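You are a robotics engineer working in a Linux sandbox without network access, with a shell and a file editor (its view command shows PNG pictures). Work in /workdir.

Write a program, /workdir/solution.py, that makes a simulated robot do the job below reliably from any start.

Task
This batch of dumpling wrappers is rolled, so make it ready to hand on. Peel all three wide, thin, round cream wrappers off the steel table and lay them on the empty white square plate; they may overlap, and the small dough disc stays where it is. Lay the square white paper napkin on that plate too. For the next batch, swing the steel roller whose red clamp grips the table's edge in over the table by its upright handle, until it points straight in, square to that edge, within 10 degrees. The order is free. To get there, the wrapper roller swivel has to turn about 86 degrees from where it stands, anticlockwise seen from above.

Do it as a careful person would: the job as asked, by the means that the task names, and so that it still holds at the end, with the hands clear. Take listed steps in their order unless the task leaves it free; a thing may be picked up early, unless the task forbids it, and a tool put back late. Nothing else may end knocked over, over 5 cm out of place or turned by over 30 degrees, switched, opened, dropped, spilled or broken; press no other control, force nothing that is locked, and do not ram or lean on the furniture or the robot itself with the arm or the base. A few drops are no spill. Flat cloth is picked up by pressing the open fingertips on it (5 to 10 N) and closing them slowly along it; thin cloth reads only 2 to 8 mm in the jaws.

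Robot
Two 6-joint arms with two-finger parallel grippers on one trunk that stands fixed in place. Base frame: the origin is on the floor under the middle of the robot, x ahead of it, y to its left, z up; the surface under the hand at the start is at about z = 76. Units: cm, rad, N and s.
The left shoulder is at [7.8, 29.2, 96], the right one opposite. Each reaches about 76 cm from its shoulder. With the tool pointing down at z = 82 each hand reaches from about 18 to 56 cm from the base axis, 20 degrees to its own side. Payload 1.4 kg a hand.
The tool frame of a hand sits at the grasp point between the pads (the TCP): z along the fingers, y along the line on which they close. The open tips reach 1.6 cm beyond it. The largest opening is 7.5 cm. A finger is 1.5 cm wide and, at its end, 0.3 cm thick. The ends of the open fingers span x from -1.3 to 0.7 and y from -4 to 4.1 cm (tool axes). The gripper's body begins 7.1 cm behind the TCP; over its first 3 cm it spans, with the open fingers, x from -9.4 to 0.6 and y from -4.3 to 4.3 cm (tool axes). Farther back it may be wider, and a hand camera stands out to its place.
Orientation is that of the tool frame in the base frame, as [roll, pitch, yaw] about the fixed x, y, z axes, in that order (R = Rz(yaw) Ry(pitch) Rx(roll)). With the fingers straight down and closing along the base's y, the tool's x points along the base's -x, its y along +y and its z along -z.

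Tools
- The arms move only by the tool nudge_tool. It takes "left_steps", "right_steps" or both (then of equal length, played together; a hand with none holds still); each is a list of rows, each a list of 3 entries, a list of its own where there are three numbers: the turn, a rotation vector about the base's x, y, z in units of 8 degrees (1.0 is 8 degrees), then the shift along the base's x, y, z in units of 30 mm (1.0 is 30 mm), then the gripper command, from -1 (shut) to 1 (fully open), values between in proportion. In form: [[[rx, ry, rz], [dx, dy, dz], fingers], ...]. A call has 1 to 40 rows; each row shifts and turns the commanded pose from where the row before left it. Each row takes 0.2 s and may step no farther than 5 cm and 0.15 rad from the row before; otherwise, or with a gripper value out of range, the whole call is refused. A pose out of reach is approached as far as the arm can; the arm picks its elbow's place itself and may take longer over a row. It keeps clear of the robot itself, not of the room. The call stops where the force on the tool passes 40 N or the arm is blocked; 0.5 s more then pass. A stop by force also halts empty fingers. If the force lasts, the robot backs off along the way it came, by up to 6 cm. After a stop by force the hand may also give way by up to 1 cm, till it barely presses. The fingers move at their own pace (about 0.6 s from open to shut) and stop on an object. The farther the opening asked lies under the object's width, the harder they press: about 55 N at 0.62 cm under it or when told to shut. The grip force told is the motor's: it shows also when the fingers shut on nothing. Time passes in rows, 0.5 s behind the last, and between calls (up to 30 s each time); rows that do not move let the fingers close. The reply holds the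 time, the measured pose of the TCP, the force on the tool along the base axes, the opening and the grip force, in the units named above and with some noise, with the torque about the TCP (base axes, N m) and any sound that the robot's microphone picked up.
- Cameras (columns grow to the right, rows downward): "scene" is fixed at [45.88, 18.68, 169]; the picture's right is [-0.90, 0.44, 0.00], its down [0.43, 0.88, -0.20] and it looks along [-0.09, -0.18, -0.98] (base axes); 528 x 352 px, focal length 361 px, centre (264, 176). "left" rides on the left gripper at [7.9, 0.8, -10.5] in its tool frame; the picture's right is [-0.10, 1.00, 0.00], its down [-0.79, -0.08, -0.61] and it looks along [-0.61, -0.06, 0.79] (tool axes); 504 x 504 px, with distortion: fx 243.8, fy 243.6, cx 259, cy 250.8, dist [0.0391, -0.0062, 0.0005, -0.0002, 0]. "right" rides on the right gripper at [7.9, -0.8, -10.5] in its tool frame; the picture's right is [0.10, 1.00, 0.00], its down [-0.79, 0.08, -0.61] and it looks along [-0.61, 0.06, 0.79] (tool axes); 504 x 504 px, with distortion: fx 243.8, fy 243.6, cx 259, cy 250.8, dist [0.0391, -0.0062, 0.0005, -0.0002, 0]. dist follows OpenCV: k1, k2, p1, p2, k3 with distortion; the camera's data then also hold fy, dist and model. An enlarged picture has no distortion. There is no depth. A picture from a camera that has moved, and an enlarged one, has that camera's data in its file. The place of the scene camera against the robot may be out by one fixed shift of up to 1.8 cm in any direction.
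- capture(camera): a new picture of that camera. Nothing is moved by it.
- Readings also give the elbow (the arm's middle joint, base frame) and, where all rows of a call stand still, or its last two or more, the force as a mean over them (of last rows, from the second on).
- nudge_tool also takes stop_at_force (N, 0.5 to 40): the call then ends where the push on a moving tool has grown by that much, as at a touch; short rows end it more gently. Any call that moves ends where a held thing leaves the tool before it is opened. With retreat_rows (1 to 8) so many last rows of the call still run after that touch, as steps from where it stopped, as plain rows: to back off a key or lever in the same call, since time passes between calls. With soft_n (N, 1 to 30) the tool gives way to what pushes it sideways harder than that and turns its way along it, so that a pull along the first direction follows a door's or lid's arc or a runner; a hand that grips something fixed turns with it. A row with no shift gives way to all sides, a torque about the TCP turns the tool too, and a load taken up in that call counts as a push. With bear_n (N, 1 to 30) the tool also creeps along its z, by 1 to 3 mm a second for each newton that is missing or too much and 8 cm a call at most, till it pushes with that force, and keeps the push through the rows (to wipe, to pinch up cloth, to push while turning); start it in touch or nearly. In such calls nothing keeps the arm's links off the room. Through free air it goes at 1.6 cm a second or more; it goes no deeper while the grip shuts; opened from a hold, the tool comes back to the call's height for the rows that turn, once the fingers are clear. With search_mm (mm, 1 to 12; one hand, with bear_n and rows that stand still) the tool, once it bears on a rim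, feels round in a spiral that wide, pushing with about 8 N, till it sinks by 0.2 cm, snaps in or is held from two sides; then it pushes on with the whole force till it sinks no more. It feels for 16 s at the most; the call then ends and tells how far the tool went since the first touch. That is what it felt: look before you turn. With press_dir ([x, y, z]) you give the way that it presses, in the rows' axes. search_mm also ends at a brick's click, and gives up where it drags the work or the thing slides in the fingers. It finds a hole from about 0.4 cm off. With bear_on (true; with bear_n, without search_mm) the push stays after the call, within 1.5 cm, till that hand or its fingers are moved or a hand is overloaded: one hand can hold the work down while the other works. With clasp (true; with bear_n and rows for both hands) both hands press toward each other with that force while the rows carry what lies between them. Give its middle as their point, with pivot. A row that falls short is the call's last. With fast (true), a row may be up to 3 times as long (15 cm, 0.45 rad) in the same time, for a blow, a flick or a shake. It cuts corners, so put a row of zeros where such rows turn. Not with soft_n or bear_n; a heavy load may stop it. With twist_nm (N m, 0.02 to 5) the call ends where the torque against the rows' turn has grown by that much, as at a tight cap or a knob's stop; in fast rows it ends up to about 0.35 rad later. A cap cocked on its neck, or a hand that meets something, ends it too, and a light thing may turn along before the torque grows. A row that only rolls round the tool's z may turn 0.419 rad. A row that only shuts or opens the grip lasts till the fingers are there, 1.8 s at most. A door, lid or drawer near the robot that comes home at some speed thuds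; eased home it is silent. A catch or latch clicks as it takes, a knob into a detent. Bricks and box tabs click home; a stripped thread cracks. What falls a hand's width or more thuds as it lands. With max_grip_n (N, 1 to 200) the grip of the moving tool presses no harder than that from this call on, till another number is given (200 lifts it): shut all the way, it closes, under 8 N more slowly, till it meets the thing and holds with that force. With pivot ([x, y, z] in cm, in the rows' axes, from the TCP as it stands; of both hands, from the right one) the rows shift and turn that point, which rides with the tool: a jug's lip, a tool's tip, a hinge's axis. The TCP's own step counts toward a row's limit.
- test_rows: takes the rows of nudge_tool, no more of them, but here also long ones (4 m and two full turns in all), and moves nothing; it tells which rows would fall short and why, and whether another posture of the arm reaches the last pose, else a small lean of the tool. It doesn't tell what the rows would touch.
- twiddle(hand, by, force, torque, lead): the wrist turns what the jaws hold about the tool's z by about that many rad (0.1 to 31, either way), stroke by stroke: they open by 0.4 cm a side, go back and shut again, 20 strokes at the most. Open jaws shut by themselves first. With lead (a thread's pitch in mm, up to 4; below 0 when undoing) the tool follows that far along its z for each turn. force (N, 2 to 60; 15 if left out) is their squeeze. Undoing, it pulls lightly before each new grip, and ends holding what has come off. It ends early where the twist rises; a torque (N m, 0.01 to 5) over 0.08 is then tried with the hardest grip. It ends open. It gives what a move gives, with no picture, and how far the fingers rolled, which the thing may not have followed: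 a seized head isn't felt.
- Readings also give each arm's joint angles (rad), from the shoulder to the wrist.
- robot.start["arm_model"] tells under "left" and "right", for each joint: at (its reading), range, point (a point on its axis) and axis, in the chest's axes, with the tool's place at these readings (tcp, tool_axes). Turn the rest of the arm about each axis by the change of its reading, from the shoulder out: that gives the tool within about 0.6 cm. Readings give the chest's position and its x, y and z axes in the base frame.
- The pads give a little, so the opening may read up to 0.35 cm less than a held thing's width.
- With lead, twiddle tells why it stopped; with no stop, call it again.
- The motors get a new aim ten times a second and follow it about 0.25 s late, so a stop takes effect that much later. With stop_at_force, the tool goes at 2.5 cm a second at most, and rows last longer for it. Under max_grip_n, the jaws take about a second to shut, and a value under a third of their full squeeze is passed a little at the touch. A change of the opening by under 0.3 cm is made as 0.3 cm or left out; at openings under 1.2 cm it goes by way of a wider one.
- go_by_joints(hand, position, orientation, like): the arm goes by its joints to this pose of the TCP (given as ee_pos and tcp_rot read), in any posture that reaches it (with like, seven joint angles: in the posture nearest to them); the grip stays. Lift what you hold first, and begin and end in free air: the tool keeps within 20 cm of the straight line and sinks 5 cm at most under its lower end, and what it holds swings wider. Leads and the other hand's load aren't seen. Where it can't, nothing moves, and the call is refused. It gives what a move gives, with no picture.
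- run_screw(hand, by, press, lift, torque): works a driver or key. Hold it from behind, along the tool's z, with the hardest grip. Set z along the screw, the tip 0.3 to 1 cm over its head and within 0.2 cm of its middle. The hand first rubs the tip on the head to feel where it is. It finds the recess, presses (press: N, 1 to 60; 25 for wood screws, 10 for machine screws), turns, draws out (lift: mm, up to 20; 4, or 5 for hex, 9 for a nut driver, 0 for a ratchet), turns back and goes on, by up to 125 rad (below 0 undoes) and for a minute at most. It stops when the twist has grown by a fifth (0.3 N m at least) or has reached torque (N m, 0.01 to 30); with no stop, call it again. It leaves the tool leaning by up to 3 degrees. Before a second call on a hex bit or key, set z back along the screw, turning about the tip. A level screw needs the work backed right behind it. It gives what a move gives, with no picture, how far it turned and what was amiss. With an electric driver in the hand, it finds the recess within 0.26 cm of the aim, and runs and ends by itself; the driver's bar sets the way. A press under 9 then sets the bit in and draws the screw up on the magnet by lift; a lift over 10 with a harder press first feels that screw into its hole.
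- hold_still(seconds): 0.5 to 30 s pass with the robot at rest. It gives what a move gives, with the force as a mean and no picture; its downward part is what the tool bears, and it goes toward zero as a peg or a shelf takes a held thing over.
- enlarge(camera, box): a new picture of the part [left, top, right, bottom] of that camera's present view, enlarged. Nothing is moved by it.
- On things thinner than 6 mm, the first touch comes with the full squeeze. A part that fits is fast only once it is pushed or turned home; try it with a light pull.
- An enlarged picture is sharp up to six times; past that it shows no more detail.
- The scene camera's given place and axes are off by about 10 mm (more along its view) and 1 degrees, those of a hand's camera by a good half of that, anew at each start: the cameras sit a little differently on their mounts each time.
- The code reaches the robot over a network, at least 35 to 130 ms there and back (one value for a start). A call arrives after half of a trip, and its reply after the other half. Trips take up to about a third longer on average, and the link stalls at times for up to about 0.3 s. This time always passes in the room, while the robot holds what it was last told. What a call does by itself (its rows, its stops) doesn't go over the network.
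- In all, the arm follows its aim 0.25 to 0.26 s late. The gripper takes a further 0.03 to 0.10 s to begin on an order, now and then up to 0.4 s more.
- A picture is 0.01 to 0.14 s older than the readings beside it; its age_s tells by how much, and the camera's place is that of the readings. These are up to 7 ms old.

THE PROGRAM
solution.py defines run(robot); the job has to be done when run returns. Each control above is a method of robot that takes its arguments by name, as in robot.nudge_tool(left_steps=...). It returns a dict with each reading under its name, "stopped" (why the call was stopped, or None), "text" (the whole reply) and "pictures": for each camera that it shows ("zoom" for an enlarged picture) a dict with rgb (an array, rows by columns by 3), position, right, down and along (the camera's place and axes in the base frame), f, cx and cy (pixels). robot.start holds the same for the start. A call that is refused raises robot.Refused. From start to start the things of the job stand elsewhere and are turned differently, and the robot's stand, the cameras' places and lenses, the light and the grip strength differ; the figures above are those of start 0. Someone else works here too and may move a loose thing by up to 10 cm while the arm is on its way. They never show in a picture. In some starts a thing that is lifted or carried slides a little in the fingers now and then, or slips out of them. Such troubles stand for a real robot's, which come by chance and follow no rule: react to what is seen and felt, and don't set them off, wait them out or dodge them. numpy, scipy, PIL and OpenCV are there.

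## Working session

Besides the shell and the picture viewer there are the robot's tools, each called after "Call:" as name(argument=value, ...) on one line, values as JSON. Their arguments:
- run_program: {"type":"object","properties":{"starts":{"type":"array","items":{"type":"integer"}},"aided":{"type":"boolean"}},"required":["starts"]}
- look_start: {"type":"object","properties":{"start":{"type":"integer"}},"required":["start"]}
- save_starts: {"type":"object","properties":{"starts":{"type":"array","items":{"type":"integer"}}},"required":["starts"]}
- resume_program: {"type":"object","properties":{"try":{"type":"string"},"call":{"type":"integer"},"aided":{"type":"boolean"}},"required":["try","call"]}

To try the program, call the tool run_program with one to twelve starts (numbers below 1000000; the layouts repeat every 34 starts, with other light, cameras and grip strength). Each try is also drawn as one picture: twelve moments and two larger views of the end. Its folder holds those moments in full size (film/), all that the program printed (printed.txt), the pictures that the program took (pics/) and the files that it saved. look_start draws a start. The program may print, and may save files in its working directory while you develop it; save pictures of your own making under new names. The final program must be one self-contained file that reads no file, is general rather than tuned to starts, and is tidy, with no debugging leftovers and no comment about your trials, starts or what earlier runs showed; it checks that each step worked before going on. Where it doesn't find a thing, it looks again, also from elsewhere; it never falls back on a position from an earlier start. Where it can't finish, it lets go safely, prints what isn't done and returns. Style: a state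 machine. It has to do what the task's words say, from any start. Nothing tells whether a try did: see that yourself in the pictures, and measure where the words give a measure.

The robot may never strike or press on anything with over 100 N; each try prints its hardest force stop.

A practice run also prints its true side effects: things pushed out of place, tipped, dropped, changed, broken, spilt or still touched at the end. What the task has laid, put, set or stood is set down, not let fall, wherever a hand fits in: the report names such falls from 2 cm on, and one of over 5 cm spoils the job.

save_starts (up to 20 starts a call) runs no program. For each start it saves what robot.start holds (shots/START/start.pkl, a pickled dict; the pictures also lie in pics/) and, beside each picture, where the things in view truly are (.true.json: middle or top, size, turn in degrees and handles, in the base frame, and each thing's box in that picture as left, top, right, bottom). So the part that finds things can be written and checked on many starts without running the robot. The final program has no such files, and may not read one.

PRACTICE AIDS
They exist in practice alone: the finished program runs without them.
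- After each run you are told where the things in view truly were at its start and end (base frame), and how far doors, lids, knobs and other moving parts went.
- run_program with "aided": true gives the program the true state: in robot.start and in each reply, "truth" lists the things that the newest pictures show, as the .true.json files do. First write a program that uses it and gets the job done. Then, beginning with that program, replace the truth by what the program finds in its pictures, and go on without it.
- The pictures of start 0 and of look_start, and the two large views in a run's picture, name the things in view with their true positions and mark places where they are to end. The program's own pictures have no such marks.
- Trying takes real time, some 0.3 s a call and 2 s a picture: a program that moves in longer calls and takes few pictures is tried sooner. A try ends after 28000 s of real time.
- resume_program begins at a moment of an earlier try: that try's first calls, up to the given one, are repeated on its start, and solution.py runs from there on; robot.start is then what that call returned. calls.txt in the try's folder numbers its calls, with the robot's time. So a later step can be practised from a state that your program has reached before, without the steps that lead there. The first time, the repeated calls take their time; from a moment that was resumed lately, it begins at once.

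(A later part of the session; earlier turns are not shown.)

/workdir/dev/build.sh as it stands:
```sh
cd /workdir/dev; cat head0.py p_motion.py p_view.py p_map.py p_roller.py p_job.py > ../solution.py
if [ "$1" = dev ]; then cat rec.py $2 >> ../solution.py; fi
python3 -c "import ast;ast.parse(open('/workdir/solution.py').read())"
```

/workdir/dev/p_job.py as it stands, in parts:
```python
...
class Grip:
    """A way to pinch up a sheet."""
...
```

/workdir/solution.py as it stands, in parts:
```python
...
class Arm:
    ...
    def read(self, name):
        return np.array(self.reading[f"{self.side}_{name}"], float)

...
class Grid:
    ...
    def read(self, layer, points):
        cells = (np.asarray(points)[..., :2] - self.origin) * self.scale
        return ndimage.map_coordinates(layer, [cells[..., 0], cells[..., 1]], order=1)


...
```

```bash
cd /workdir; sed -n 905,1399p solution.py
```

```text
# ---------------------------------------------------------------- the job

@dataclass(frozen=True)
class Grip:
    """A way to pinch up a sheet."""
    short: float    # where the fingertips come down: so far short of its middle,
    aside: float    # and so far to its side, away from the plate
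    opening: float
    press: float


# The grips for each kind of sheet, flat or not; later tries take the later ones.
# A sheet that is pinched near its edge hangs like a curtain and can be drawn out flat again.
# On flat dough the fingertips may only slide, so one of them stands just beyond the rim and pushes it up.
GRIPS = {
    (WRAPPER, True): [Grip(0, 2.8, 3.8, 8), Grip(0, 2.5, 4.4, 8), Grip(0, 2.8, 4.5, 8), Grip(0, 1.8, 3, 9),
                      Grip(0, 2.2, 5.5, 8)],
    (WRAPPER, False): [Grip(0, 2, 2.2, 7), Grip(0, 1.9, 2.5, 8), Grip(0, 1, 3, 8), Grip(0, 0.3, 5, 8)],
    (NAPKIN, True): [Grip(3.8, 0, 2, 7), Grip(3.3, 0, 2.3, 8), Grip(3, 0, 3.3, 9), Grip(2, 0, 5, 8)],
    (NAPKIN, False): [Grip(3, 0, 2.2, 7), Grip(2.5, 0, 2.5, 8), Grip(0.5, 0, 3.5, 8), Grip(0.5, 0, 6.5, 8)],
}
PINCH_TILT = 20 * DEG  # slanted fingertips catch a flat sheet better than upright ones
WANTED = {WRAPPER: 3, NAPKIN: 1}

# Poses of a survey: heading to the arm's own side (degrees), span, height over the table, tilt (degrees).
SURVEY = [(-35, 27, 25, 6), (0, 24, 25, 2), (35, 26, 27, 10), (68, 27, 25, 4),
          (55, 42, 24, 20), (22, 43, 27, 26), (-5, 44, 24, 20), (-30, 44, 26, 28)]


@dataclass(eq=False)
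class Sheet:
    """A wrapper or the napkin, not yet on the plate."""
    shape: Shape
    centre: np.ndarray
    flat: bool = True
    misses: int = 0
    touched: bool = False
    astray: bool = False  # whether it has left the hand other than as planned

    @property
    def grip(self):
        grips = GRIPS[self.shape, self.flat]
        return grips[self.misses % len(grips)]

    @property
    def hang(self):
        """How far it hangs down from the fingers."""
        grip = self.grip
        return max(self.shape.half + grip.short + grip.aside - (grip.opening / 2 if grip.aside else 0.3), 3)

    @property
    def carry_height(self):
        """The height of the hand at which it just clears the plate's rim."""
        return TOUCH + PLATE.z - TABLE + self.hang + 0.5


def way_in(grasp):
    """The poses that lead to a grasp of the roller's handle."""
    return [grasp.back(back).moved(up * UP) for back, up in ((7, 10), (6, 3), (3, 1.5))]


class Job:
    """The state machine: each state is a method that returns the next one."""

    def __init__(self, robot):
        self.robot = robot
        self.arms = [Arm(robot, "left"), Arm(robot, "right")]
        self.count = Counter()    # of the tries that are limited
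        self.first_plan = None    # the table as it was found,
        self.bare = None          # and where it had nothing cream but the wrappers
        self.edge = self.plate = None
        self.loose, self.laid = [], Counter()
        self.sheet = self.grasp = None
        self.origin = None        # where the held sheet's middle lay,
        self.offset = None        # and the pinch's place from there: ahead and left
        self.holding = None       # the sheet or "handle"
        self.load = Counter()     # what showed on the plate at the last look, cm²
        self.roller = self.handle = self.arc = None
        self.roller_done = False

    def run(self):
        state = self.survey
        while state:
            try:
                state = state()
            except Blocked as trouble:
                print(f"Stopped in {state.__name__}: {trouble}")
                state = self.recover if self.may("stop", 25) else self.finish if self.may("finish", 3) else None
        self.report()

    def may(self, what, limit):
        """Counts one more try at something, and tells whether it is still within its limit."""
        self.count[what] += 1
        return self.count[what] <= limit

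    def use(self, arm):
        for other in self.arms:
            if other is not arm:
                other.park()
        self.arm = arm

    def view(self):
        return View(self.robot.capture(camera=self.arm.side)["pictures"][self.arm.side], self.arm)

    def view_from(self, pose):
        self.arm.fly(pose)
        return self.view()

    def on_table(self, plan):
        """The mask of places on the table, beside the plate, that an arm might reach."""
        near = np.any([plan.within(arm.shoulder, 76) for arm in self.arms], 0)
        inside = self.edge.depth(plan.points) > 1 if self.edge else True
        return near & inside & (~self.plate.covers(plan.points, 1) if self.plate else True)

    def sheets_in(self, plan, shape, where):
        """The sheets of this shape that a plan shows within a mask, flat ones first."""
        where = where & self.on_table(plan)
        sheets = [Sheet(shape, each.centre) for each in plan.find(shape, where)]
        if self.first_plan and shape is WRAPPER:
            for sheet in sheets:
                where &= ~plan.within(sheet.centre, shape.half + 0.8)
            where &= self.first_plan.read(self.bare * 1.0, plan.points) > 0.5
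            sheets += [Sheet(shape, point, flat=False) for point in plan.cream_patches(where)]
        return sheets

    # ------------------------------------------------------------ overview

    def survey(self):
        """Looks over the whole table with both hands, each time from other places."""
        rounds, views = self.count["survey"], []
        self.count["survey"] += 1
        for arm in self.arms[::-1]:
            self.use(arm)
            arm.rise(CLEAR)
            for heading, span, height, tilt in SURVEY:
                heading += (0, 14, -7, 7)[rounds % 4]
                pose = arm.out(arm.outward * heading * DEG, span + 2 * (rounds % 3), TABLE + height, tilt * DEG)
                views.append(self.view_from(arm.nearest(pose)))
        if self.first_plan is None:
            calibrate(self.arms, views)
        plan, rims = (Plan(views, (42, 0), np.array([48, 100]), z) for z in (WRAPPER.z, PLATE.z))
        self.edge = self.edge or find_edge(plan)
        if self.edge and self.roller is None:
            self.roller = find_roller(views, self.edge)
        self.plate = None
        self.plate = next(iter(rims.find(PLATE, self.on_table(rims))), None)
        if self.first_plan is None:
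            wrappers = plan.find(WRAPPER, self.on_table(plan))[:WANTED[WRAPPER]]
            for arm in self.arms:
                balance(arm, views, wrappers + [self.plate] * bool(self.plate))
            plan = self.first_plan = Plan(views, (42, 0), np.array([48, 100]), WRAPPER.z)
            self.bare = np.any([plan.within(each.centre, 6) for each in wrappers] + [plan.tint < -0.02], 0)
        for shape, wanted in WANTED.items():
            if found := self.sheets_in(plan, shape, True)[:wanted - self.laid[shape]]:
                self.loose = [sheet for sheet in self.loose if sheet.shape is not shape] + found
        return self.choose

    def choose(self):
        """Takes up what comes next: the wrappers from far to near, the napkin, the roller."""
        for shape, wanted in WANTED.items():
            if self.laid[shape] >= wanted or self.count[shape] >= 10 * wanted:
                continue
            options = [(sheet, arm) for sheet in self.loose
                       if sheet.shape is shape and self.plate and (arm := self.arm_for(sheet))]
            if options:
                self.sheet, arm = max(options, key=lambda option: option[1].span_to(option[0].centre))
                self.count[shape] += 1
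                self.use(arm)
                return self.look
            if self.may(("search", shape), 3):
                return self.survey
        if not self.roller_done:
            if self.roller is not None and self.may("handle", 8):
                return self.find_handle
            if self.roller is None and self.may("search for the roller", 2):
                return self.survey
        return self.finish

    # ------------------------------------------------------------ sheets

    def plan_grasp(self, arm, sheet):
        """The pose in which this arm would pinch the sheet, with its offset from the middle; or None."""
        grip, heading = sheet.grip, arm.heading_to(sheet.centre)
        aside = np.copysign(grip.aside, wrapped(heading - arm.heading_to(self.plate.centre)))
        for shorter in (0, 1, 2):
            offset = np.array([-min(grip.short + shorter, sheet.shape.half - 1), aside * (1 - shorter ** 2 / 24)])
            point = self.beside_plate(sheet.centre + ahead_and_left(offset, heading), grip.opening, heading)
            if pose := arm.leaning(arm.slanted(arm.over(point, TOUCH), PINCH_TILT)):
                return pose.back(np.sin(pose.tilt)), ((point - sheet.centre) @ turn_matrix(heading * UP))[:2]
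        return None

    def beside_plate(self, point, opening, heading):
        """`point`, moved away from the plate till both fingertips come down on the table."""
        tips = np.outer([-opening / 2, opening / 2], unit(heading + np.pi / 2))
        while self.plate.covers(point + tips, 1).any():
            point = point + 0.2 * unit(bearing(point - self.plate.centre))
        return point

    def arm_for(self, sheet):
        """The arm that has to lean least to take this sheet to the plate; None if neither can."""
        strains = {}
        for arm in self.arms:
            planned, down = self.plan_grasp(arm, sheet), self.over_plate(arm, self.plate.centre)
            if planned and down:
                strains[arm] = max(planned[0].tilt, down.tilt) + 3 * DEG * (arm is not self.arm)
        return min(strains, key=strains.get, default=None)

    def over_plate(self, arm, point):
        """The pose with the fingertips on the plate's floor at or near `point`; None if out of reach.

        A hand that leaned farther would bring its camera down on the rim.
        """
        pose = arm.toward(arm.over(point, TOUCH + PLATE_FLOOR), 43 * DEG)
        return pose if apart(pose.point, self.plate.centre) < apart(point, self.plate.centre) + 2 else None

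    def refind_sheet(self, place, radius):
        """Looks for the sheet on the table round a place, and tells whether it is there."""
        steps = [(2, 0)] if self.sheet.shape is WRAPPER else [(2, -8), (2, 8), (0, 0)]
        return self.spot([self.view_from(self.arm.facing(place, 16, each)) for each in steps], place, radius)

    def spot(self, views, place, radius):
        """Takes the sheet's place from these views, and tells whether they show it."""
        sheet = self.sheet
        plan = Plan(views, place, radius + 7, sheet.shape.z)
        where = plan.within(place, radius)
        for other in self.loose:
            if other is not sheet and other.shape is sheet.shape:
                where &= ~plan.within(other.centre, sheet.shape.half + 0.8)
        found = self.sheets_in(plan, sheet.shape, where)
        if found:
            nearest = min(found, key=lambda each: apart(each.centre, place) + 10 * (not each.flat))
            sheet.centre, sheet.flat = nearest.centre, nearest.flat
        return bool(found)

    def lies_near(self, place, radius):
        """Whether the sheet lies on the table round a place. A mere patch may be a gleam: it must show twice."""
        sheet = self.sheet
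        return self.refind_sheet(place, radius) and (
            sheet.flat or self.spot([self.view_from(self.arm.facing(sheet.centre, 11, (0, 4)))], sheet.centre, 5))

    def refind_plate(self, view):
        plan = Plan([view], self.plate.centre, 27, PLATE.z)
        found = plan.find(PLATE, plan.within(self.plate.centre, 15))
        self.plate = max(found, key=lambda each: each.edge * each.seen, default=self.plate)
        return bool(found)

    def look(self):
        """Finds the sheet anew from over it and then from close by, since it may have been moved."""
        arm, sheet, known = self.arm, self.sheet, self.sheet.centre
        if self.refind_sheet(known, 15):
            if apart(known, sheet.centre) < 3:
                self.spot([self.view_from(arm.facing(sheet.centre, 7, most=45 * DEG))], sheet.centre, 6)
        elif sheet.shape is NAPKIN and sheet.touched:
            sheet.flat = False  # creased paper hardly shows on the floury steel: it is felt for where it was left
        else:
            self.loose.remove(sheet)
            return self.choose
        planned = self.plan_grasp(arm, sheet)
        if planned is None or apart(known, sheet.centre) >= 3:
            return self.choose
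        self.origin, (self.grasp, self.offset) = sheet.centre, planned
        return self.pinch

    def pinch(self):
        """Presses the open fingertips on the sheet, closes them slowly along it and peels it up."""
        arm, sheet, grasp, grip = self.arm, self.sheet, self.grasp, self.sheet.grip
        arm.follow([arm.drawn_in(grasp.moved(3 * UP))], grip.opening, step=1.5, dwell=1)
        sheet.touched = True
        arm.follow([grasp], step=0.6)
        arm.follow([grasp], step=0.5, press=grip.press, dwell=1)
        if sheet.flat and (sheet.shape is WRAPPER or sheet.misses):
            astride = abs(self.offset[1]) + grip.opening / 2 > sheet.shape.half
            grasp = arm.find_level(grasp, grip.press, astride * np.copysign(WRAPPER_THICKNESS, self.offset[1]))
        arm.close_on_fold()
        if arm.pinching and (arm.width > WELL_HELD or sheet.misses):
            self.holding = sheet
            arm.follow([grasp], step=0.8)
            arm.rise(sheet.carry_height, step=1.0)
            return self.carry
        sheet.misses += 1
        if arm.width > HELD:
            arm.ease_fingers(arm.width + 1)
        arm.follow([grasp, arm.drawn_in(grasp.moved(UP))], step=0.5)
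        arm.ease_fingers(max(arm.opening, grip.opening))
        arm.rise(TOUCH + 6)
        if sheet.misses >= 8:
            self.loose.remove(sheet)
        return self.choose

    def carry(self):
        """Brings the sheet, low over the table, to the plate and makes sure of where the plate stands."""
        arm, before = self.arm, self.plate.centre
        down = arm.toward(arm.over(before, TOUCH), 43 * DEG)
        for extra in (0, 8):
            arm.travel(arm.drawn_in(down.back(3).at(self.sheet.carry_height + extra)), step=2)
            if not arm.pinching:
                return self.recover
            if self.refind_plate(self.view()):
                moved = apart(before, self.plate.centre) > 3
                return self.carry if moved and self.may("follow the plate", 10) else self.lay
        self.plate = None
        return self.put_back

    def lay(self):
        """Lays the sheet on the plate: the wrappers in a row like shingles, the napkin across them."""
        arm, centre = self.arm, self.plate.centre
        in_row = np.sign(self.offset[1]) * (2 * self.laid[WRAPPER] - 2.3)
        slot = (0.3, in_row) if self.sheet.shape is WRAPPER else (-0.5, 0)
        point = centre + ahead_and_left(slot, arm.heading_to(centre))
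        offset = self.offset * max(0, 1 - 1 / np.linalg.norm(self.offset))
        pose = self.over_plate(arm, point + ahead_and_left(offset, arm.heading_to(point)))
        if pose is None:
            return self.put_back
        self.set_down(pose)
        return self.check

    def put_back(self):
        """Returns the sheet to where it lay, for the plate is not to be seen or reached."""
        self.set_down(self.grasp)
        return self.choose

    def set_down(self, pose):
        """Draws the hanging sheet out along the surface under `pose`, lets go of its edge and lifts off.

        On the slippery bare plate a wrapper is drawn farther and lower down, or its tail would slide under it.
        """
        arm, sheet = self.arm, self.sheet
        extra, power = (7, 2.5) if sheet.shape is WRAPPER and not self.laid[WRAPPER] else (5, 1)
        along = ahead_and_left(self.offset / np.linalg.norm(self.offset), pose.heading)
        end = pose.moved(1.2 * UP)
        stroke, fall = (sheet.hang + extra) * along, (sheet.carry_height - end.point[2]) * UP
        glide = [arm.drawn_in(end.moved(left ** power * fall - left * stroke)) for left in np.linspace(1, 0, 7)]
        arm.travel(glide[0], step=2)
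        arm.follow(glide[1:], step=0.7, dwell=1)
        self.let_go()

    def let_go(self):
        """Opens the fingers, notes where the sheet should lie now and lifts off."""
        arm, sheet, pose = self.arm, self.sheet, self.arm.pose
        sheet.astray = not arm.pinching
        sheet.misses += sheet.astray
        sheet.centre = pose.point - ahead_and_left(self.offset, pose.heading)
        arm.ease_fingers(3)
        arm.rise(TOUCH + 8, step=1.0)
        self.holding = None

    def look_at_plate(self):
        before = self.plate.centre
        view = self.view_from(self.arm.facing(before, 18, (2, 0)))
        self.refind_plate(view)
        self.sheet.astray |= apart(before, self.plate.centre) > 2
        return Plan([view], self.plate.centre, 12, TABLE + PLATE_FLOOR)

    def check(self):
        """Looks whether the sheet that has left the hand lies on the plate, on its rim or on the table."""
        sheet, expected, plan = self.sheet, self.sheet.centre, self.look_at_plate()
        load = plan.load_of(self.plate)
        more = {shape: load[shape] - self.load[shape] for shape in WANTED}
        shows = more[WRAPPER] > 6 if sheet.shape is WRAPPER else more[NAPKIN] - more[WRAPPER] > 22
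        if sheet.astray and shows and self.plan_drawing_in(plan.overhang(self.plate, sheet.shape)):
            return self.draw_in
        if (sheet.astray or not shows) and (self.lies_near(expected, 12) or self.lies_near(self.origin, 6)):
            return self.choose
        sheet.centre, on_floor = expected, self.plate.covers(expected, -3)
        if not (shows or on_floor) and self.plate.covers(expected) and self.plan_drawing_in(expected):
            return self.draw_in
        if shows or on_floor and load[sheet.shape] > 25:
            self.laid[sheet.shape] += 1
            self.load = load
        if shows or on_floor or sheet.shape is WRAPPER:
            self.loose.remove(sheet)
        return self.choose

    def plan_drawing_in(self, point):
        """Plans to set the fingertips on the plate's slope near a point, and tells whether that can be done."""
        if point is None or not self.may("draw in", 8):
            return False
        while not self.plate.covers(point, -2):
            point = point + 0.2 * unit(bearing(self.plate.centre - point))
        self.grasp = self.over_plate(self.arm, point)
        return self.grasp is not None

    def draw_in(self):
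        """Draws a sheet in from the plate's rim with the shut fingertips."""
        arm, start = self.arm, self.grasp.back(np.sin(self.grasp.tilt))
        stroke = 5.5 * unit(bearing(self.plate.centre - start.point))
        arm.travel(arm.drawn_in(start.moved(5 * UP)), 0.0, step=2)
        arm.follow([start], step=0.6, press=3, dwell=1)
        arm.follow([arm.drawn_in(start.moved(stroke))], step=0.4, press=3)
        self.sheet.centre = self.sheet.centre + stroke
        arm.rise(TOUCH + 8, step=1.0)
        return self.check

    # ------------------------------------------------------------ roller

    def plan_arc(self, arm, handle):
        """The poses in which this arm would lead the handle round till the roller points in; or None."""
        pivot = self.edge.pivot
        now, radius = bearing(handle - pivot), apart(handle, pivot)
        turn = wrapped(self.edge.inward - now)
        turn += np.sign(turn) * 4 * DEG  # the soft arm stops short by about as much
        headings = now + np.linspace(0, turn, int(abs(turn) / (3 * DEG)) + 2)
        for margin, tilt, aside in itertools.product((1.5, 0), range(40, 70, 5), (0, 15, -15, 30, -30)):
            z = HANDLE_GRIP + 0.13 * max(tilt - 50, 0)  # so that the hand's camera stays clear of the roller
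            arc = [Pose(at_height(pivot + radius * unit(heading), z), heading + aside * DEG, tilt * DEG)
                   for heading in headings]
            farthest = [pose.moved(margin * unit(arm.heading_to(pose.point))) for pose in (arc[-1], arc[0])]
            if all(map(arm.reaches, farthest + way_in(arc[0]) + arc[::3])):
                return arc
        return None

    def find_handle(self):
        """Looks at the handle from over the roller, and decides whether the roller has to be swung."""
        handle = self.edge.handle(self.roller)
        middle = handle + self.edge.handle(self.edge.inward)
        arms = sorted(self.arms, key=lambda arm: arm.span_to(middle / 2))
        arm = next((arm for arm in arms if self.plan_arc(arm, handle)), None)
        if arm is None:
            return self.finish
        self.use(arm)
        arm.rise(CLEAR)
        views = []
        for steps in ((-8, 0), (-12, 5), (-4, -5)):
            pose = Pose(at_height(handle + ahead_and_left(steps, self.roller), TABLE + 23), self.roller, 15 * DEG)
            views.append(self.view_from(arm.nearest(pose)))
            if (found := find_handle(views[-1], self.edge, self.roller)) is not None:
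                self.roller = bearing(found - self.edge.pivot)
                self.roller_done = abs(wrapped(self.roller - self.edge.inward)) < 5 * DEG
                self.arc = None if self.roller_done else self.plan_arc(arm, found)
                return self.grip_handle if self.arc else self.choose
        self.roller = None
        return self.choose

    def grip_handle(self):
        """Comes down behind the handle, and slides the open fingers round it."""
        arm, (above, behind, near) = self.arm, way_in(self.arc[0])
        arm.travel(above, MAX_OPENING)
        arm.follow([behind], step=1.5)
        self.holding = "handle"
        arm.follow([near, self.arc[0]], step=1.0, dwell=1)
        arm.shut(25)
        return self.swing if 1.5 < arm.width < 4.5 else self.leave_handle

    def swing(self):
        self.arm.follow(self.arc[1:], step=0.8, dwell=2)
        return self.leave_handle

    def leave_handle(self):
        arm = self.arm
        pose = replace(arm.pose, roll=0.0)
        self.roller = bearing(pose.point - self.edge.pivot)
        arm.ease_fingers(MAX_OPENING, 1)
        arm.follow([arm.drawn_in(pose.back(3 * share).moved(2 * share * UP)) for share in (1, 2)], step=1.0)
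        self.holding = None
        arm.rise(CLEAR)
        return self.choose

    # ------------------------------------------------------------ trouble and end

    def recover(self):
        """Goes on from a move that was cut short."""
        arm = self.arm
        if self.holding == "handle":
            return self.leave_handle
        if self.holding and arm.pinching:
            arm.rise(self.sheet.carry_height)
            return self.carry if self.plate and self.may("carry on", 6) else self.put_back
        if self.holding:
            self.let_go()
            return self.check if self.plate else self.choose
        arm.rise(CLEAR)
        return self.choose

    def finish(self):
        """Lets go of whatever is held, and takes both hands away."""
        if self.holding == "handle":
            self.leave_handle()
        elif self.holding:
            self.set_down(self.grasp)
        for arm in self.arms:
            arm.park()

    def report(self):
        missing = [f"{wanted - self.laid[shape]} {shape.name}(s) not seen on the plate"
                   for shape, wanted in WANTED.items() if self.laid[shape] < wanted]
        if not self.roller_done:
            missing.append("the roller not seen to point straight in")
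        print("Not done: " + "; ".join(missing) + "." if missing else "Done.")


def run(robot):
    Job(robot).run()
```

```bash
cd /workdir; python3 - <<'E'
import sys; sys.path.insert(0,'dev')
s=open('dev/p_job.py').read()
old='''[Grip(0, 2.8, 3.8, 8), Grip(0, 2.5, 4.4, 8), Grip(0, 2.8, 4.5, 8), Grip(0, 1.8, 3, 9),'''
new='''[Grip(0, 3, 3.5, 8), Grip(0, 2.5, 4.4, 8), Grip(0, 2.8, 4.5, 8), Grip(0, 1.8, 3, 9),'''
assert old in s
open('dev/p_job.py','w').write(s.replace(old,new))
E
sh dev/build.sh; awk 'length>120' solution.py; grep -n "print(" solution.py
```

```text
994:                print(f"Stopped in {state.__name__}: {trouble}")
1395:        print("Not done: " + "; ".join(missing) + "." if missing else "Done.")
```

Call:
run_program(starts=[10207,10210,10213,10215,10218,10219])

```text
start 10207: the program ran to its end; ended at 290 s after 156 calls; force stops 0; side effects: none; picture: runs/045_start10207/film.png
truly, at the start (base frame, cm): finished dumpling wrapper middle [59.0, 36.0, 76.1], its own corners [[56.2, 38.9, 76.1], [56.2, 33.3, 76.1], [61.9, 33.0, 76.1], [61.8, 38.7, 76.1]], 100% lying open; plate of wrappers middle [45.2, 17.4, 77.0], turned 118.0 degrees; finished dumpling wrapper middle [47.0, 36.0, 76.1], its own corners [[44.1, 38.9, 76.1], [44.2, 33.2, 76.1], [50.0, 33.0, 76.1], [49.9, 38.9, 76.1]], 100% lying open; finished dumpling wrapper middle [65.0, 24.0, 76.1], its own corners [[62.2, 27.0, 76.1], [61.9, 21.1, 76.1], [68.1, 21.5, 76.1], [68.0, 26.8, 76.1]], 100% lying open; paper napkin middle [65.0, 7.0, 76.1], its own corners [[58.9, 10.5, 76.0], [60.9, 1.3, 76.0], [70.5, 3.1, 76.0], [68.7, 12.4, 76.1]], 100% lying open; wrapper roller swivel middle [37.6, -7.1, 78.1], turned to 0.0 degrees (shut 0.0, open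 360.0); wrapper roller middle [39.0, -20.6, 78.0], turned to 0.0 degrees (shut 0.0, open 360.0); wrapper roller handle middle [40.8, -33.0, 81.7], turned to -0.0 degrees (shut 0.0, open 30.0); dough disc middle [45.0, 1.0, 76.5]; dough piece middle [70.2, -12.9, 77.2]; dough piece middle [71.6, -10.3, 77.3]; dough piece middle [74.9, -6.8, 77.2]; dough piece middle [75.8, -11.7, 77.1]; dough piece middle [77.2, -17.4, 77.2]; dough piece middle [77.9, -13.8, 77.1]; dough piece middle [72.9, 14.9, 77.2]
truly, at the end (base frame, cm): plate of wrappers middle [45.2, 17.4, 77.0], turned 118.0 degrees; finished dumpling wrapper middle [46.1, 18.9, 77.4], its own corners [[44.8, 22.3, 77.8], [42.5, 17.6, 77.2], [47.7, 15.1, 77.1], [49.5, 20.5, 77.2]], 99% lying open; finished dumpling wrapper middle [44.2, 16.3, 76.9], its own corners [[44.0, 20.3, 76.9], [40.0, 16.2, 76.9], [45.0, 12.4, 76.9], [48.3, 16.6, 76.9]], 100% lying open; paper napkin middle [44.7, 17.5, 77.8], its own corners [[38.7, 19.0, 78.4], [41.4, 11.9, 77.1], [50.6, 14.7, 78.0], [46.5, 23.0, 77.9]], 91% lying open; wrapper roller swivel middle [38.1, -6.6, 78.1], turned to 84.0 degrees (shut 0.0, open 360.0)
truly, parts that move: wrapper roller swivel turns from 0 (shut) to 360 (open) degrees: 0 at the start, -2.7 to 84 on the way, 84 at the end; wrapper roller turns from 0 (shut) to 360 (open) degrees: 0 at the start, -1056.9 to 33.9 on the way, -1056.9 at the end; wrapper roller handle turns from 0 (shut) to 30 (open) degrees: -0 at the start, -0 to -0 on the way, -0 at the end
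Done.

start 10210: the program ran to its end; ended at 324 s after 168 calls; force stops 0; side effects: none; picture: runs/045_start10210/film.png
truly, at the start (base frame, cm): finished dumpling wrapper middle [59.0, 26.0, 76.1], its own corners [[56.2, 28.9, 76.1], [56.2, 23.3, 76.1], [61.9, 23.0, 76.1], [61.8, 28.8, 76.1]], 100% lying open; plate of wrappers middle [47.7, 9.0, 77.0], turned 2.0 degrees; finished dumpling wrapper middle [47.0, 26.0, 76.1], its own corners [[44.1, 28.9, 76.1], [44.2, 23.2, 76.1], [50.0, 23.0, 76.1], [49.9, 28.9, 76.1]], 100% lying open; finished dumpling wrapper middle [65.0, 14.0, 76.1], its own corners [[62.2, 17.0, 76.1], [61.9, 11.1, 76.1], [68.1, 11.5, 76.1], [68.0, 16.8, 76.1]], 100% lying open; paper napkin middle [65.0, -3.0, 76.1], its own corners [[58.9, 0.5, 76.0], [60.9, -8.7, 76.0], [70.5, -6.9, 76.0], [68.7, 2.4, 76.1]], 100% lying open; wrapper roller swivel middle [37.6, -17.1, 78.1], turned to 0.0 degrees (shut 0.0, open 360.0); wrapper roller middle [39.1, -30.6, 78.0], turned to 0.0 degrees (shut 0.0, open 360.0); wrapper roller handle middle [40.8, -43.0, 81.7], turned to -0.0 degrees (shut 0.0, open 30.0); dough disc middle [45.0, -9.0, 76.5]; dough piece middle [70.2, -22.9, 77.2]
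truly, at the end (base frame, cm): finished dumpling wrapper middle [46.7, 9.1, 77.2], its own corners [[47.8, 12.9, 77.4], [43.0, 10.2, 77.0], [45.5, 5.1, 76.9], [50.4, 8.0, 77.6]], 100% lying open; plate of wrappers middle [47.7, 9.0, 77.0], turned 2.0 degrees; finished dumpling wrapper middle [46.9, 9.7, 77.6], its own corners [[49.0, 12.6, 77.6], [44.3, 9.5, 77.2], [45.5, 6.2, 77.2], [48.1, 9.4, 77.4]], 73% lying open; finished dumpling wrapper middle [46.7, 9.1, 76.9], its own corners [[47.5, 13.2, 77.2], [42.7, 9.8, 76.9], [46.9, 5.2, 76.9], [50.6, 8.7, 77.0]], 100% lying open; paper napkin middle [47.1, 8.8, 78.3], its own corners [[41.0, 9.5, 78.3], [45.8, 4.3, 76.8], [53.5, 6.7, 77.9], [46.1, 10.6, 79.0]], 71% lying open; wrapper roller swivel middle [38.1, -16.6, 78.1], turned to 83.8 degrees (shut 0.0, open 360.0)
truly, parts that move: wrapper roller swivel turns from 0 (shut) to 360 (open) degrees: 0 at the start, -2.9 to 83.8 on the way, 83.8 at the end; wrapper roller turns from 0 (shut) to 360 (open) degrees: 0 at the start, -1054.1 to 35.9 on the way, -1054.1 at the end; wrapper roller handle turns from 0 (shut) to 30 (open) degrees: -0 at the start, -0 to -0 on the way, -0 at the end
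Done.

start 10213: the program ran to its end; ended at 335 s after 176 calls; force stops 0; side effects: none; picture: runs/045_start10213/film.png
truly, at the start (base frame, cm): finished dumpling wrapper middle [59.0, 31.0, 76.1], its own corners [[56.2, 33.9, 76.1], [56.2, 28.3, 76.1], [61.9, 28.0, 76.1], [61.8, 33.7, 76.1]], 100% lying open; plate of wrappers middle [46.2, 13.2, 77.0], turned 70.0 degrees; finished dumpling wrapper middle [47.0, 31.0, 76.1], its own corners [[44.1, 33.9, 76.1], [44.2, 28.2, 76.1], [50.0, 28.0, 76.1], [49.9, 33.9, 76.1]], 100% lying open; finished dumpling wrapper middle [65.0, 19.0, 76.1], its own corners [[62.2, 22.0, 76.1], [61.9, 16.1, 76.1], [68.1, 16.5, 76.1], [68.0, 21.8, 76.1]], 100% lying open; paper napkin middle [65.0, 2.0, 76.1], its own corners [[58.9, 5.5, 76.0], [60.9, -3.7, 76.0], [70.5, -1.9, 76.0], [68.7, 7.4, 76.1]], 100% lying open; wrapper roller swivel middle [37.6, -12.1, 78.1], turned to 0.0 degrees (shut 0.0, open 360.0); wrapper roller middle [39.0, -25.6, 78.0], turned to 0.0 degrees (shut 0.0, open 360.0); wrapper roller handle middle [40.8, -38.0, 81.7], turned to -0.0 degrees (shut 0.0, open 30.0); dough disc middle [45.0, -4.0, 76.5]; dough piece middle [70.2, -17.9, 77.2]; dough piece middle [71.5, -15.3, 77.3]
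truly, at the end (base frame, cm): plate of wrappers middle [46.2, 13.2, 77.0], turned 70.0 degrees; finished dumpling wrapper middle [47.3, 15.1, 77.6], its own corners [[46.2, 18.4, 76.9], [43.9, 13.9, 77.2], [49.2, 11.7, 77.2], [50.1, 16.0, 77.3]], 88% lying open; finished dumpling wrapper middle [45.0, 12.0, 76.9], its own corners [[44.3, 16.0, 77.1], [40.9, 11.3, 76.9], [46.4, 8.3, 76.9], [49.0, 12.9, 77.0]], 100% lying open; paper napkin middle [45.4, 13.2, 78.0], its own corners [[39.9, 15.6, 78.9], [41.0, 8.6, 77.3], [50.3, 9.0, 78.3], [48.5, 17.9, 78.4]], 85% lying open; wrapper roller swivel middle [38.1, -11.6, 78.1], turned to 84.0 degrees (shut 0.0, open 360.0)
truly, parts that move: wrapper roller swivel turns from 0 (shut) to 360 (open) degrees: 0 at the start, -2.4 to 84 on the way, 84 at the end; wrapper roller turns from 0 (shut) to 360 (open) degrees: 0 at the start, -1057.4 to 29.3 on the way, -1057.4 at the end; wrapper roller handle turns from 0 (shut) to 30 (open) degrees: -0 at the start, -0 to -0 on the way, -0 at the end
Done.

start 10215: the program ran to its end; ended at 320 s after 165 calls; force stops 0; side effects: none; picture: runs/045_start10215/film.png
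truly, at the start (base frame, cm): finished dumpling wrapper middle [59.0, 31.0, 76.1], its own corners [[56.2, 33.9, 76.1], [56.2, 28.3, 76.1], [61.9, 28.0, 76.1], [61.8, 33.7, 76.1]], 100% lying open; plate of wrappers middle [46.7, 15.0, 77.0], turned -85.0 degrees; finished dumpling wrapper middle [47.0, 31.0, 76.1], its own corners [[44.1, 33.9, 76.1], [44.2, 28.2, 76.1], [50.0, 28.0, 76.1], [49.9, 33.9, 76.1]], 100% lying open; finished dumpling wrapper middle [65.0, 19.0, 76.1], its own corners [[62.2, 22.0, 76.1], [61.9, 16.1, 76.1], [68.1, 16.5, 76.1], [68.0, 21.8, 76.1]], 100% lying open; paper napkin middle [65.0, 2.0, 76.1], its own corners [[58.9, 5.5, 76.0], [60.9, -3.7, 76.0], [70.5, -1.9, 76.0], [68.7, 7.4, 76.1]], 100% lying open; wrapper roller swivel middle [37.6, -12.1, 78.1], turned to 0.0 degrees (shut 0.0, open 360.0); wrapper roller middle [39.0, -25.6, 78.0], turned to 0.0 degrees (shut 0.0, open 360.0); dough disc middle [45.0, -4.0, 76.5]; wrapper roller handle middle [40.8, -38.0, 81.7], turned to -0.0 degrees (shut 0.0, open 30.0); dough piece middle [72.9, 9.9, 77.2]; dough piece middle [76.1, 3.1, 77.2]; dough piece middle [77.0, 20.8, 77.1]; dough piece middle [70.2, -17.9, 77.2]; dough piece middle [78.2, 9.6, 77.2]
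truly, at the end (base frame, cm): finished dumpling wrapper middle [46.7, 16.3, 77.1], its own corners [[46.4, 19.7, 76.9], [43.0, 15.9, 77.0], [47.5, 12.4, 77.0], [50.5, 17.1, 77.0]], 97% lying open; plate of wrappers middle [46.7, 15.0, 77.0], turned -85.0 degrees; finished dumpling wrapper middle [47.7, 16.6, 77.6], its own corners [[45.6, 18.7, 79.1], [44.9, 14.3, 77.2], [50.5, 13.8, 77.1], [49.7, 19.0, 77.0]], 89% lying open; finished dumpling wrapper middle [45.8, 15.0, 76.9], its own corners [[44.7, 18.9, 77.1], [41.8, 13.9, 76.9], [47.6, 11.5, 76.9], [49.7, 16.3, 77.0]], 100% lying open; paper napkin middle [45.8, 14.3, 77.7], its own corners [[41.1, 17.4, 78.9], [40.4, 10.5, 77.4], [50.0, 9.4, 77.1], [49.9, 18.7, 78.4]], 90% lying open; wrapper roller swivel middle [38.1, -11.6, 78.1], turned to 84.4 degrees (shut 0.0, open 360.0)
truly, parts that move: wrapper roller swivel turns from 0 (shut) to 360 (open) degrees: 0 at the start, -3.4 to 84.4 on the way, 84.4 at the end; wrapper roller turns from 0 (shut) to 360 (open) degrees: 0 at the start, -1062.9 to 41.9 on the way, -1062.9 at the end; wrapper roller handle turns from 0 (shut) to 30 (open) degrees: -0 at the start, -0 to -0 on the way, -0 at the end
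Done.

start 10218: the program ran to its end; ended at 395 s after 207 calls; force stops 0; side effects: none; picture: runs/045_start10218/film.png
truly, at the start (base frame, cm): finished dumpling wrapper middle [19.8, 70.7, 76.1], its own corners [[15.7, 70.8, 76.1], [19.7, 66.9, 76.1], [23.9, 70.7, 76.1], [19.8, 74.7, 76.1]], 100% lying open; plate of wrappers middle [22.9, 49.4, 77.0], turned -139.0 degrees; finished dumpling wrapper middle [11.3, 62.2, 76.1], its own corners [[7.1, 62.2, 76.1], [11.3, 58.3, 76.1], [15.5, 62.2, 76.1], [11.3, 66.3, 76.1]], 100% lying open; finished dumpling wrapper middle [32.5, 66.5, 76.1], its own corners [[28.4, 66.6, 76.1], [32.4, 62.3, 76.1], [36.5, 66.9, 76.1], [32.6, 70.6, 76.1]], 100% lying open; paper napkin middle [44.5, 54.5, 76.1], its own corners [[37.7, 52.6, 76.0], [45.7, 47.5, 76.0], [51.2, 55.6, 76.0], [43.3, 60.9, 76.1]], 100% lying open; wrapper roller swivel middle [35.2, 25.1, 78.1], turned to 0.0 degrees (shut 0.0, open 360.0); dough disc middle [34.6, 36.0, 76.5]; wrapper roller middle [45.7, 16.6, 78.0], turned to 0.0 degrees (shut 0.0, open 360.0); wrapper roller handle middle [55.8, 9.1, 81.7], turned to -0.0 degrees (shut 0.0, open 30.0); dough piece middle [44.5, 65.6, 77.2]
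truly, at the end (base frame, cm): plate of wrappers middle [22.9, 49.4, 77.0], turned -139.0 degrees; paper napkin middle [23.0, 49.3, 78.0], its own corners [[17.8, 45.7, 77.7], [24.8, 43.0, 77.1], [28.9, 51.6, 77.1], [20.2, 54.9, 78.0]], 92% lying open; wrapper roller swivel middle [35.1, 25.8, 78.1], turned to 86.7 degrees (shut 0.0, open 360.0); dough disc middle [34.6, 36.0, 76.5]; wrapper roller middle [44.2, 35.8, 78.0], turned to -1088.5 degrees (shut 0.0, open 360.0); wrapper roller handle middle [52.3, 45.4, 81.7], turned to -0.0 degrees (shut 0.0, open 30.0); dough piece middle [44.5, 65.6, 77.2]; dough piece middle [51.6, 63.0, 77.2]; dough piece middle [48.5, 69.1, 77.2]; dough piece middle [54.9, 61.5, 77.2]; dough piece middle [39.7, 76.3, 77.1]; dough piece middle [52.4, 66.5, 77.2]; dough piece middle [48.1, 72.4, 77.3]; dough piece middle [61.4, 46.9, 77.3]; dough piece middle [55.4, 65.6, 77.2]; dough piece middle [38.5, 79.2, 77.2]
truly, parts that move: wrapper roller swivel turns from 0 (shut) to 360 (open) degrees: 0 at the start, -2 to 86.7 on the way, 86.7 at the end; wrapper roller turns from 0 (shut) to 360 (open) degrees: 0 at the start, -1088.5 to 24.9 on the way, -1088.5 at the end; wrapper roller handle turns from 0 (shut) to 30 (open) degrees: -0 at the start, -0 to -0 on the way, -0 at the end
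Done.

start 10219: the program ran to its end; ended at 325 s after 160 calls; force stops 0; side effects: none; picture: runs/045_start10219/film.png
truly, at the start (base frame, cm): finished dumpling wrapper middle [64.0, 31.0, 76.1], its own corners [[61.2, 33.9, 76.1], [61.2, 28.3, 76.1], [66.9, 28.0, 76.1], [66.8, 33.7, 76.1]], 100% lying open; plate of wrappers middle [48.8, 11.0, 77.0], turned -68.0 degrees; finished dumpling wrapper middle [52.0, 31.0, 76.1], its own corners [[49.1, 33.9, 76.1], [49.2, 28.2, 76.1], [55.0, 28.0, 76.1], [54.9, 33.9, 76.1]], 100% lying open; finished dumpling wrapper middle [70.0, 19.0, 76.1], its own corners [[67.2, 22.0, 76.1], [66.9, 16.1, 76.1], [73.1, 16.5, 76.1], [73.0, 21.8, 76.1]], 100% lying open; paper napkin middle [70.0, 2.0, 76.1], its own corners [[63.9, 5.5, 76.0], [65.9, -3.7, 76.0], [75.5, -1.9, 76.0], [73.7, 7.4, 76.1]], 100% lying open; wrapper roller swivel middle [42.6, -12.1, 78.1], turned to 0.0 degrees (shut 0.0, open 360.0); wrapper roller middle [44.0, -25.6, 78.0], turned to 0.0 degrees (shut 0.0, open 360.0); wrapper roller handle middle [45.8, -38.0, 81.7], turned to -0.0 degrees (shut 0.0, open 30.0)
truly, at the end (base frame, cm): finished dumpling wrapper middle [48.4, 12.1, 77.1], its own corners [[48.9, 15.4, 76.9], [44.7, 12.7, 77.0], [48.1, 8.2, 77.0], [52.3, 11.8, 77.3]], 100% lying open; plate of wrappers middle [48.8, 11.0, 77.0], turned -68.0 degrees; finished dumpling wrapper middle [48.7, 12.1, 77.5], its own corners [[49.6, 15.9, 78.6], [45.4, 12.9, 77.1], [48.5, 8.0, 77.1], [49.3, 11.3, 77.3]], 87% lying open; finished dumpling wrapper middle [47.2, 11.0, 76.9], its own corners [[47.5, 15.0, 76.9], [43.1, 11.3, 77.0], [47.7, 7.1, 76.9], [51.4, 11.0, 77.0]], 100% lying open; paper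 napkin middle [47.1, 10.1, 78.2], its own corners [[42.4, 12.6, 79.0], [45.3, 5.1, 77.2], [50.1, 6.9, 79.0], [51.2, 13.0, 79.7]], 57% lying open; wrapper roller swivel middle [43.1, -11.6, 78.1], turned to 85.6 degrees (shut 0.0, open 360.0)
truly, parts that move: wrapper roller swivel turns from 0 (shut) to 360 (open) degrees: 0 at the start, -1.6 to 85.6 on the way, 85.6 at the end; wrapper roller turns from 0 (shut) to 360 (open) degrees: 0 at the start, -1077.6 to 20.7 on the way, -1077.6 at the end; wrapper roller handle turns from 0 (shut) to 30 (open) degrees: -0 at the start, -0 to -0 on the way, -0 at the end
Done.
```

```bash
cd /workdir; cat dev/t33.py; ls runs/045_start10219 runs/045_start10219/film; ls runs/045_start10219/pics | tail -20
```

```text
from off import *
boot(globals()); G=globals()
import glob
out=[]
for run in sys.argv[1:]:
    run=os.path.basename(run); n=min(int(os.path.basename(f)[:-4]) for f in glob.glob('/workdir/runs/%s/jobs/[0-9]*.pkl'%run)); job=job_at(G,run,n); V=views_of(G,run,job.arms)
    row=[(run[-4:]+' %d'%k,shown(G,Plan([v],job.plate.centre,12,76.9,8))[0]) for k,v in V.items() if v.tag=='check'][:5]
    out+=row+[('',np.zeros((9,9,3),np.uint8))]*(5-len(row))
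mont.mont(out,'/workdir/dev/v.png',5,192)
runs/045_start10219:
calls.txt
film
film.png
pics
printed.txt
solution.py

runs/045_start10219/film:
00_0s.png
01_18s.png
02_43s.png
03_68s.png
04_86s.png
05_104s.png
06_132s.png
07_160s.png
08_188s.png
09_225s.png
10_289s.png
11_325s.png
144_left.json
144_left.png
146_left.json
146_left.png
151_left.json
151_left.png
153_left.json
153_left.png
155_left.json
155_left.png
158_left.json
158_left.png
168_left.json
168_left.png
176_left.json
176_left.png
180_right.json
180_right.png
193_right.json
193_right.png
```

View /workdir/runs/045_start10219/film.png

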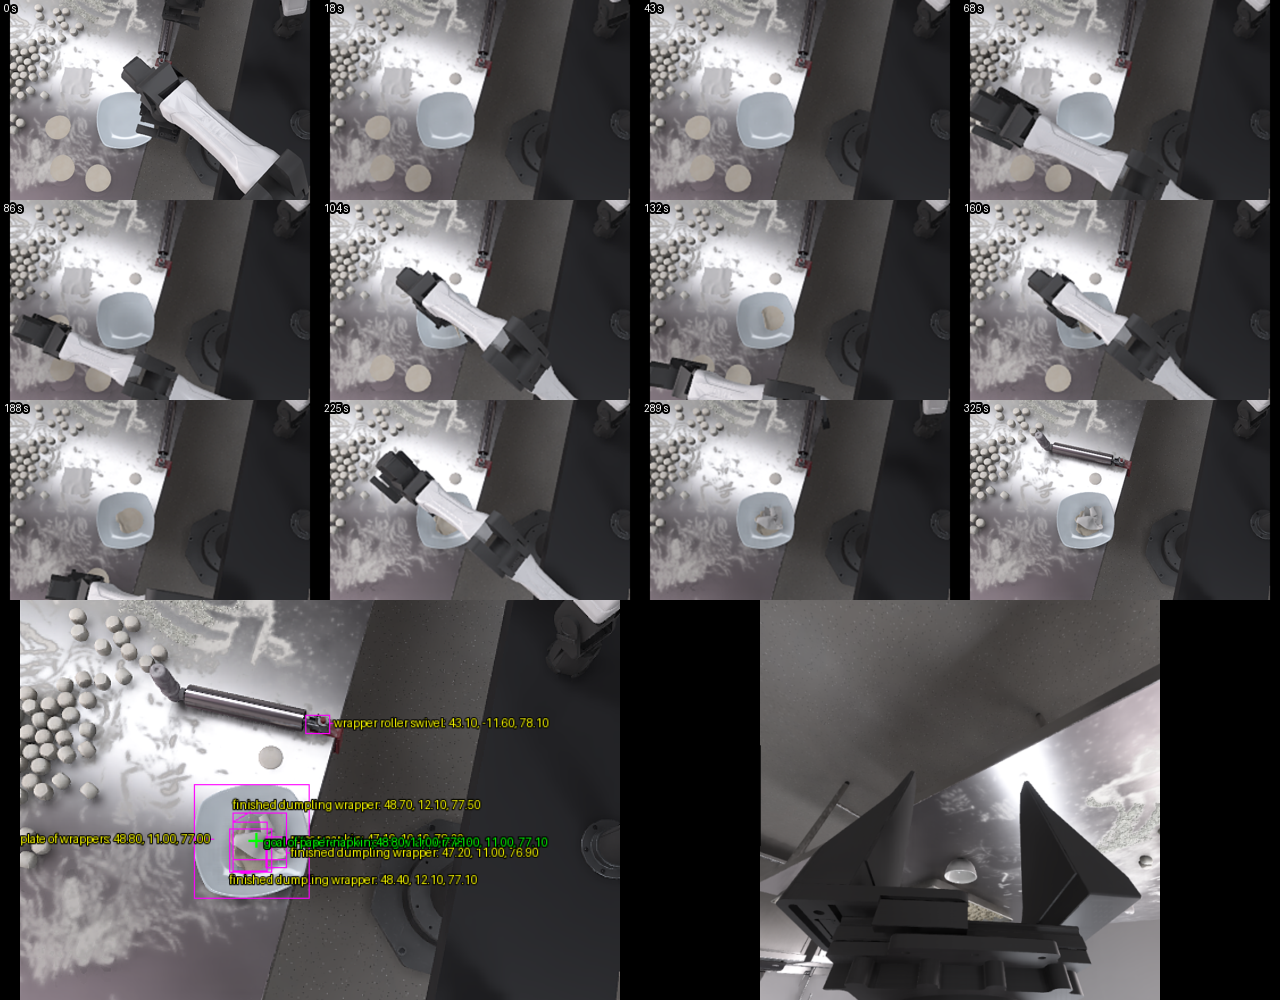

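```bash
cd /workdir; cut -c1-150 runs/045_start10219/calls.txt | sed -n 140,180p; cat dev/mont.py
```

```text
140 255.6 s nudge_tool
141 271.8 s nudge_tool
142 274.0 s nudge_tool
143 276.4 s nudge_tool
144 276.5 s capture
145 277.4 s nudge_tool
146 282.4 s nudge_tool
147 285.8 s nudge_tool
148 285.9 s capture
149 288.6 s nudge_tool
150 290.1 s nudge_tool
151 292.6 s nudge_tool
152 295.9 s nudge_tool
153 304.6 s nudge_tool
154 309.5 s nudge_tool
155 312.1 s nudge_tool
156 314.9 s nudge_tool
157 316.9 s nudge_tool
158 319.6 s nudge_tool
159 319.7 s capture
160 324.9 s nudge_tool
import sys,cv2,numpy as np,glob,os
def mont(files,out,cols=4,size=378):
    ims=[]
    for f in files:
        im=cv2.imread(f) if isinstance(f,str) else f[1]; h,w=im.shape[:2]; k=size/max(h,w); im=cv2.resize(im,(int(w*k),int(h*k)),interpolation=cv2.INTER_AREA)
        c=np.zeros((size,size,3),np.uint8); c[:im.shape[0],:im.shape[1]]=im
        cv2.putText(c,(f.split('/')[-3][-10:]+' '+os.path.basename(f)[:-4]) if isinstance(f,str) else f[0],(3,14),0,0.45,(0,255,255),1); ims.append(c)
    while len(ims)%cols: ims.append(np.zeros_like(ims[0]))
    cv2.imwrite(out,np.vstack([np.hstack(ims[i:i+cols]) for i in range(0,len(ims),cols)]))
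if __name__=='__main__': mont(sys.argv[3:],'/workdir/dev/v.png',int(sys.argv[1]),int(sys.argv[2]))
```

```bash
cd /workdir; python3 dev/mont.py 4 360 runs/045_start10219/pics/{144,146,151,153,155,158,168,176}_left.png; for s in 10207 10210 10213 10215 10218; do ls runs/045_start$s/pics/*_left.png | tail -8 | xargs -n1 basename | tr '\n' ' '; echo; done
```

```text
136_left.png 144_left.png 146_left.png 148_left.png 150_left.png 152_left.png 163_left.png 170_left.png 
115_left.png 117_left.png 120_left.png 122_left.png 141_left.png 148_left.png 151_left.png 153_left.png 
160_left.png 167_left.png 169_left.png 171_left.png 173_left.png 176_left.png 186_left.png 193_left.png 
150_left.png 152_left.png 157_left.png 159_left.png 161_left.png 163_left.png 174_left.png 181_left.png 
202_left.png 205_left.png 207_left.png 209_left.png 221_left.png 228_left.png 230_left.png 244_left.png 
```

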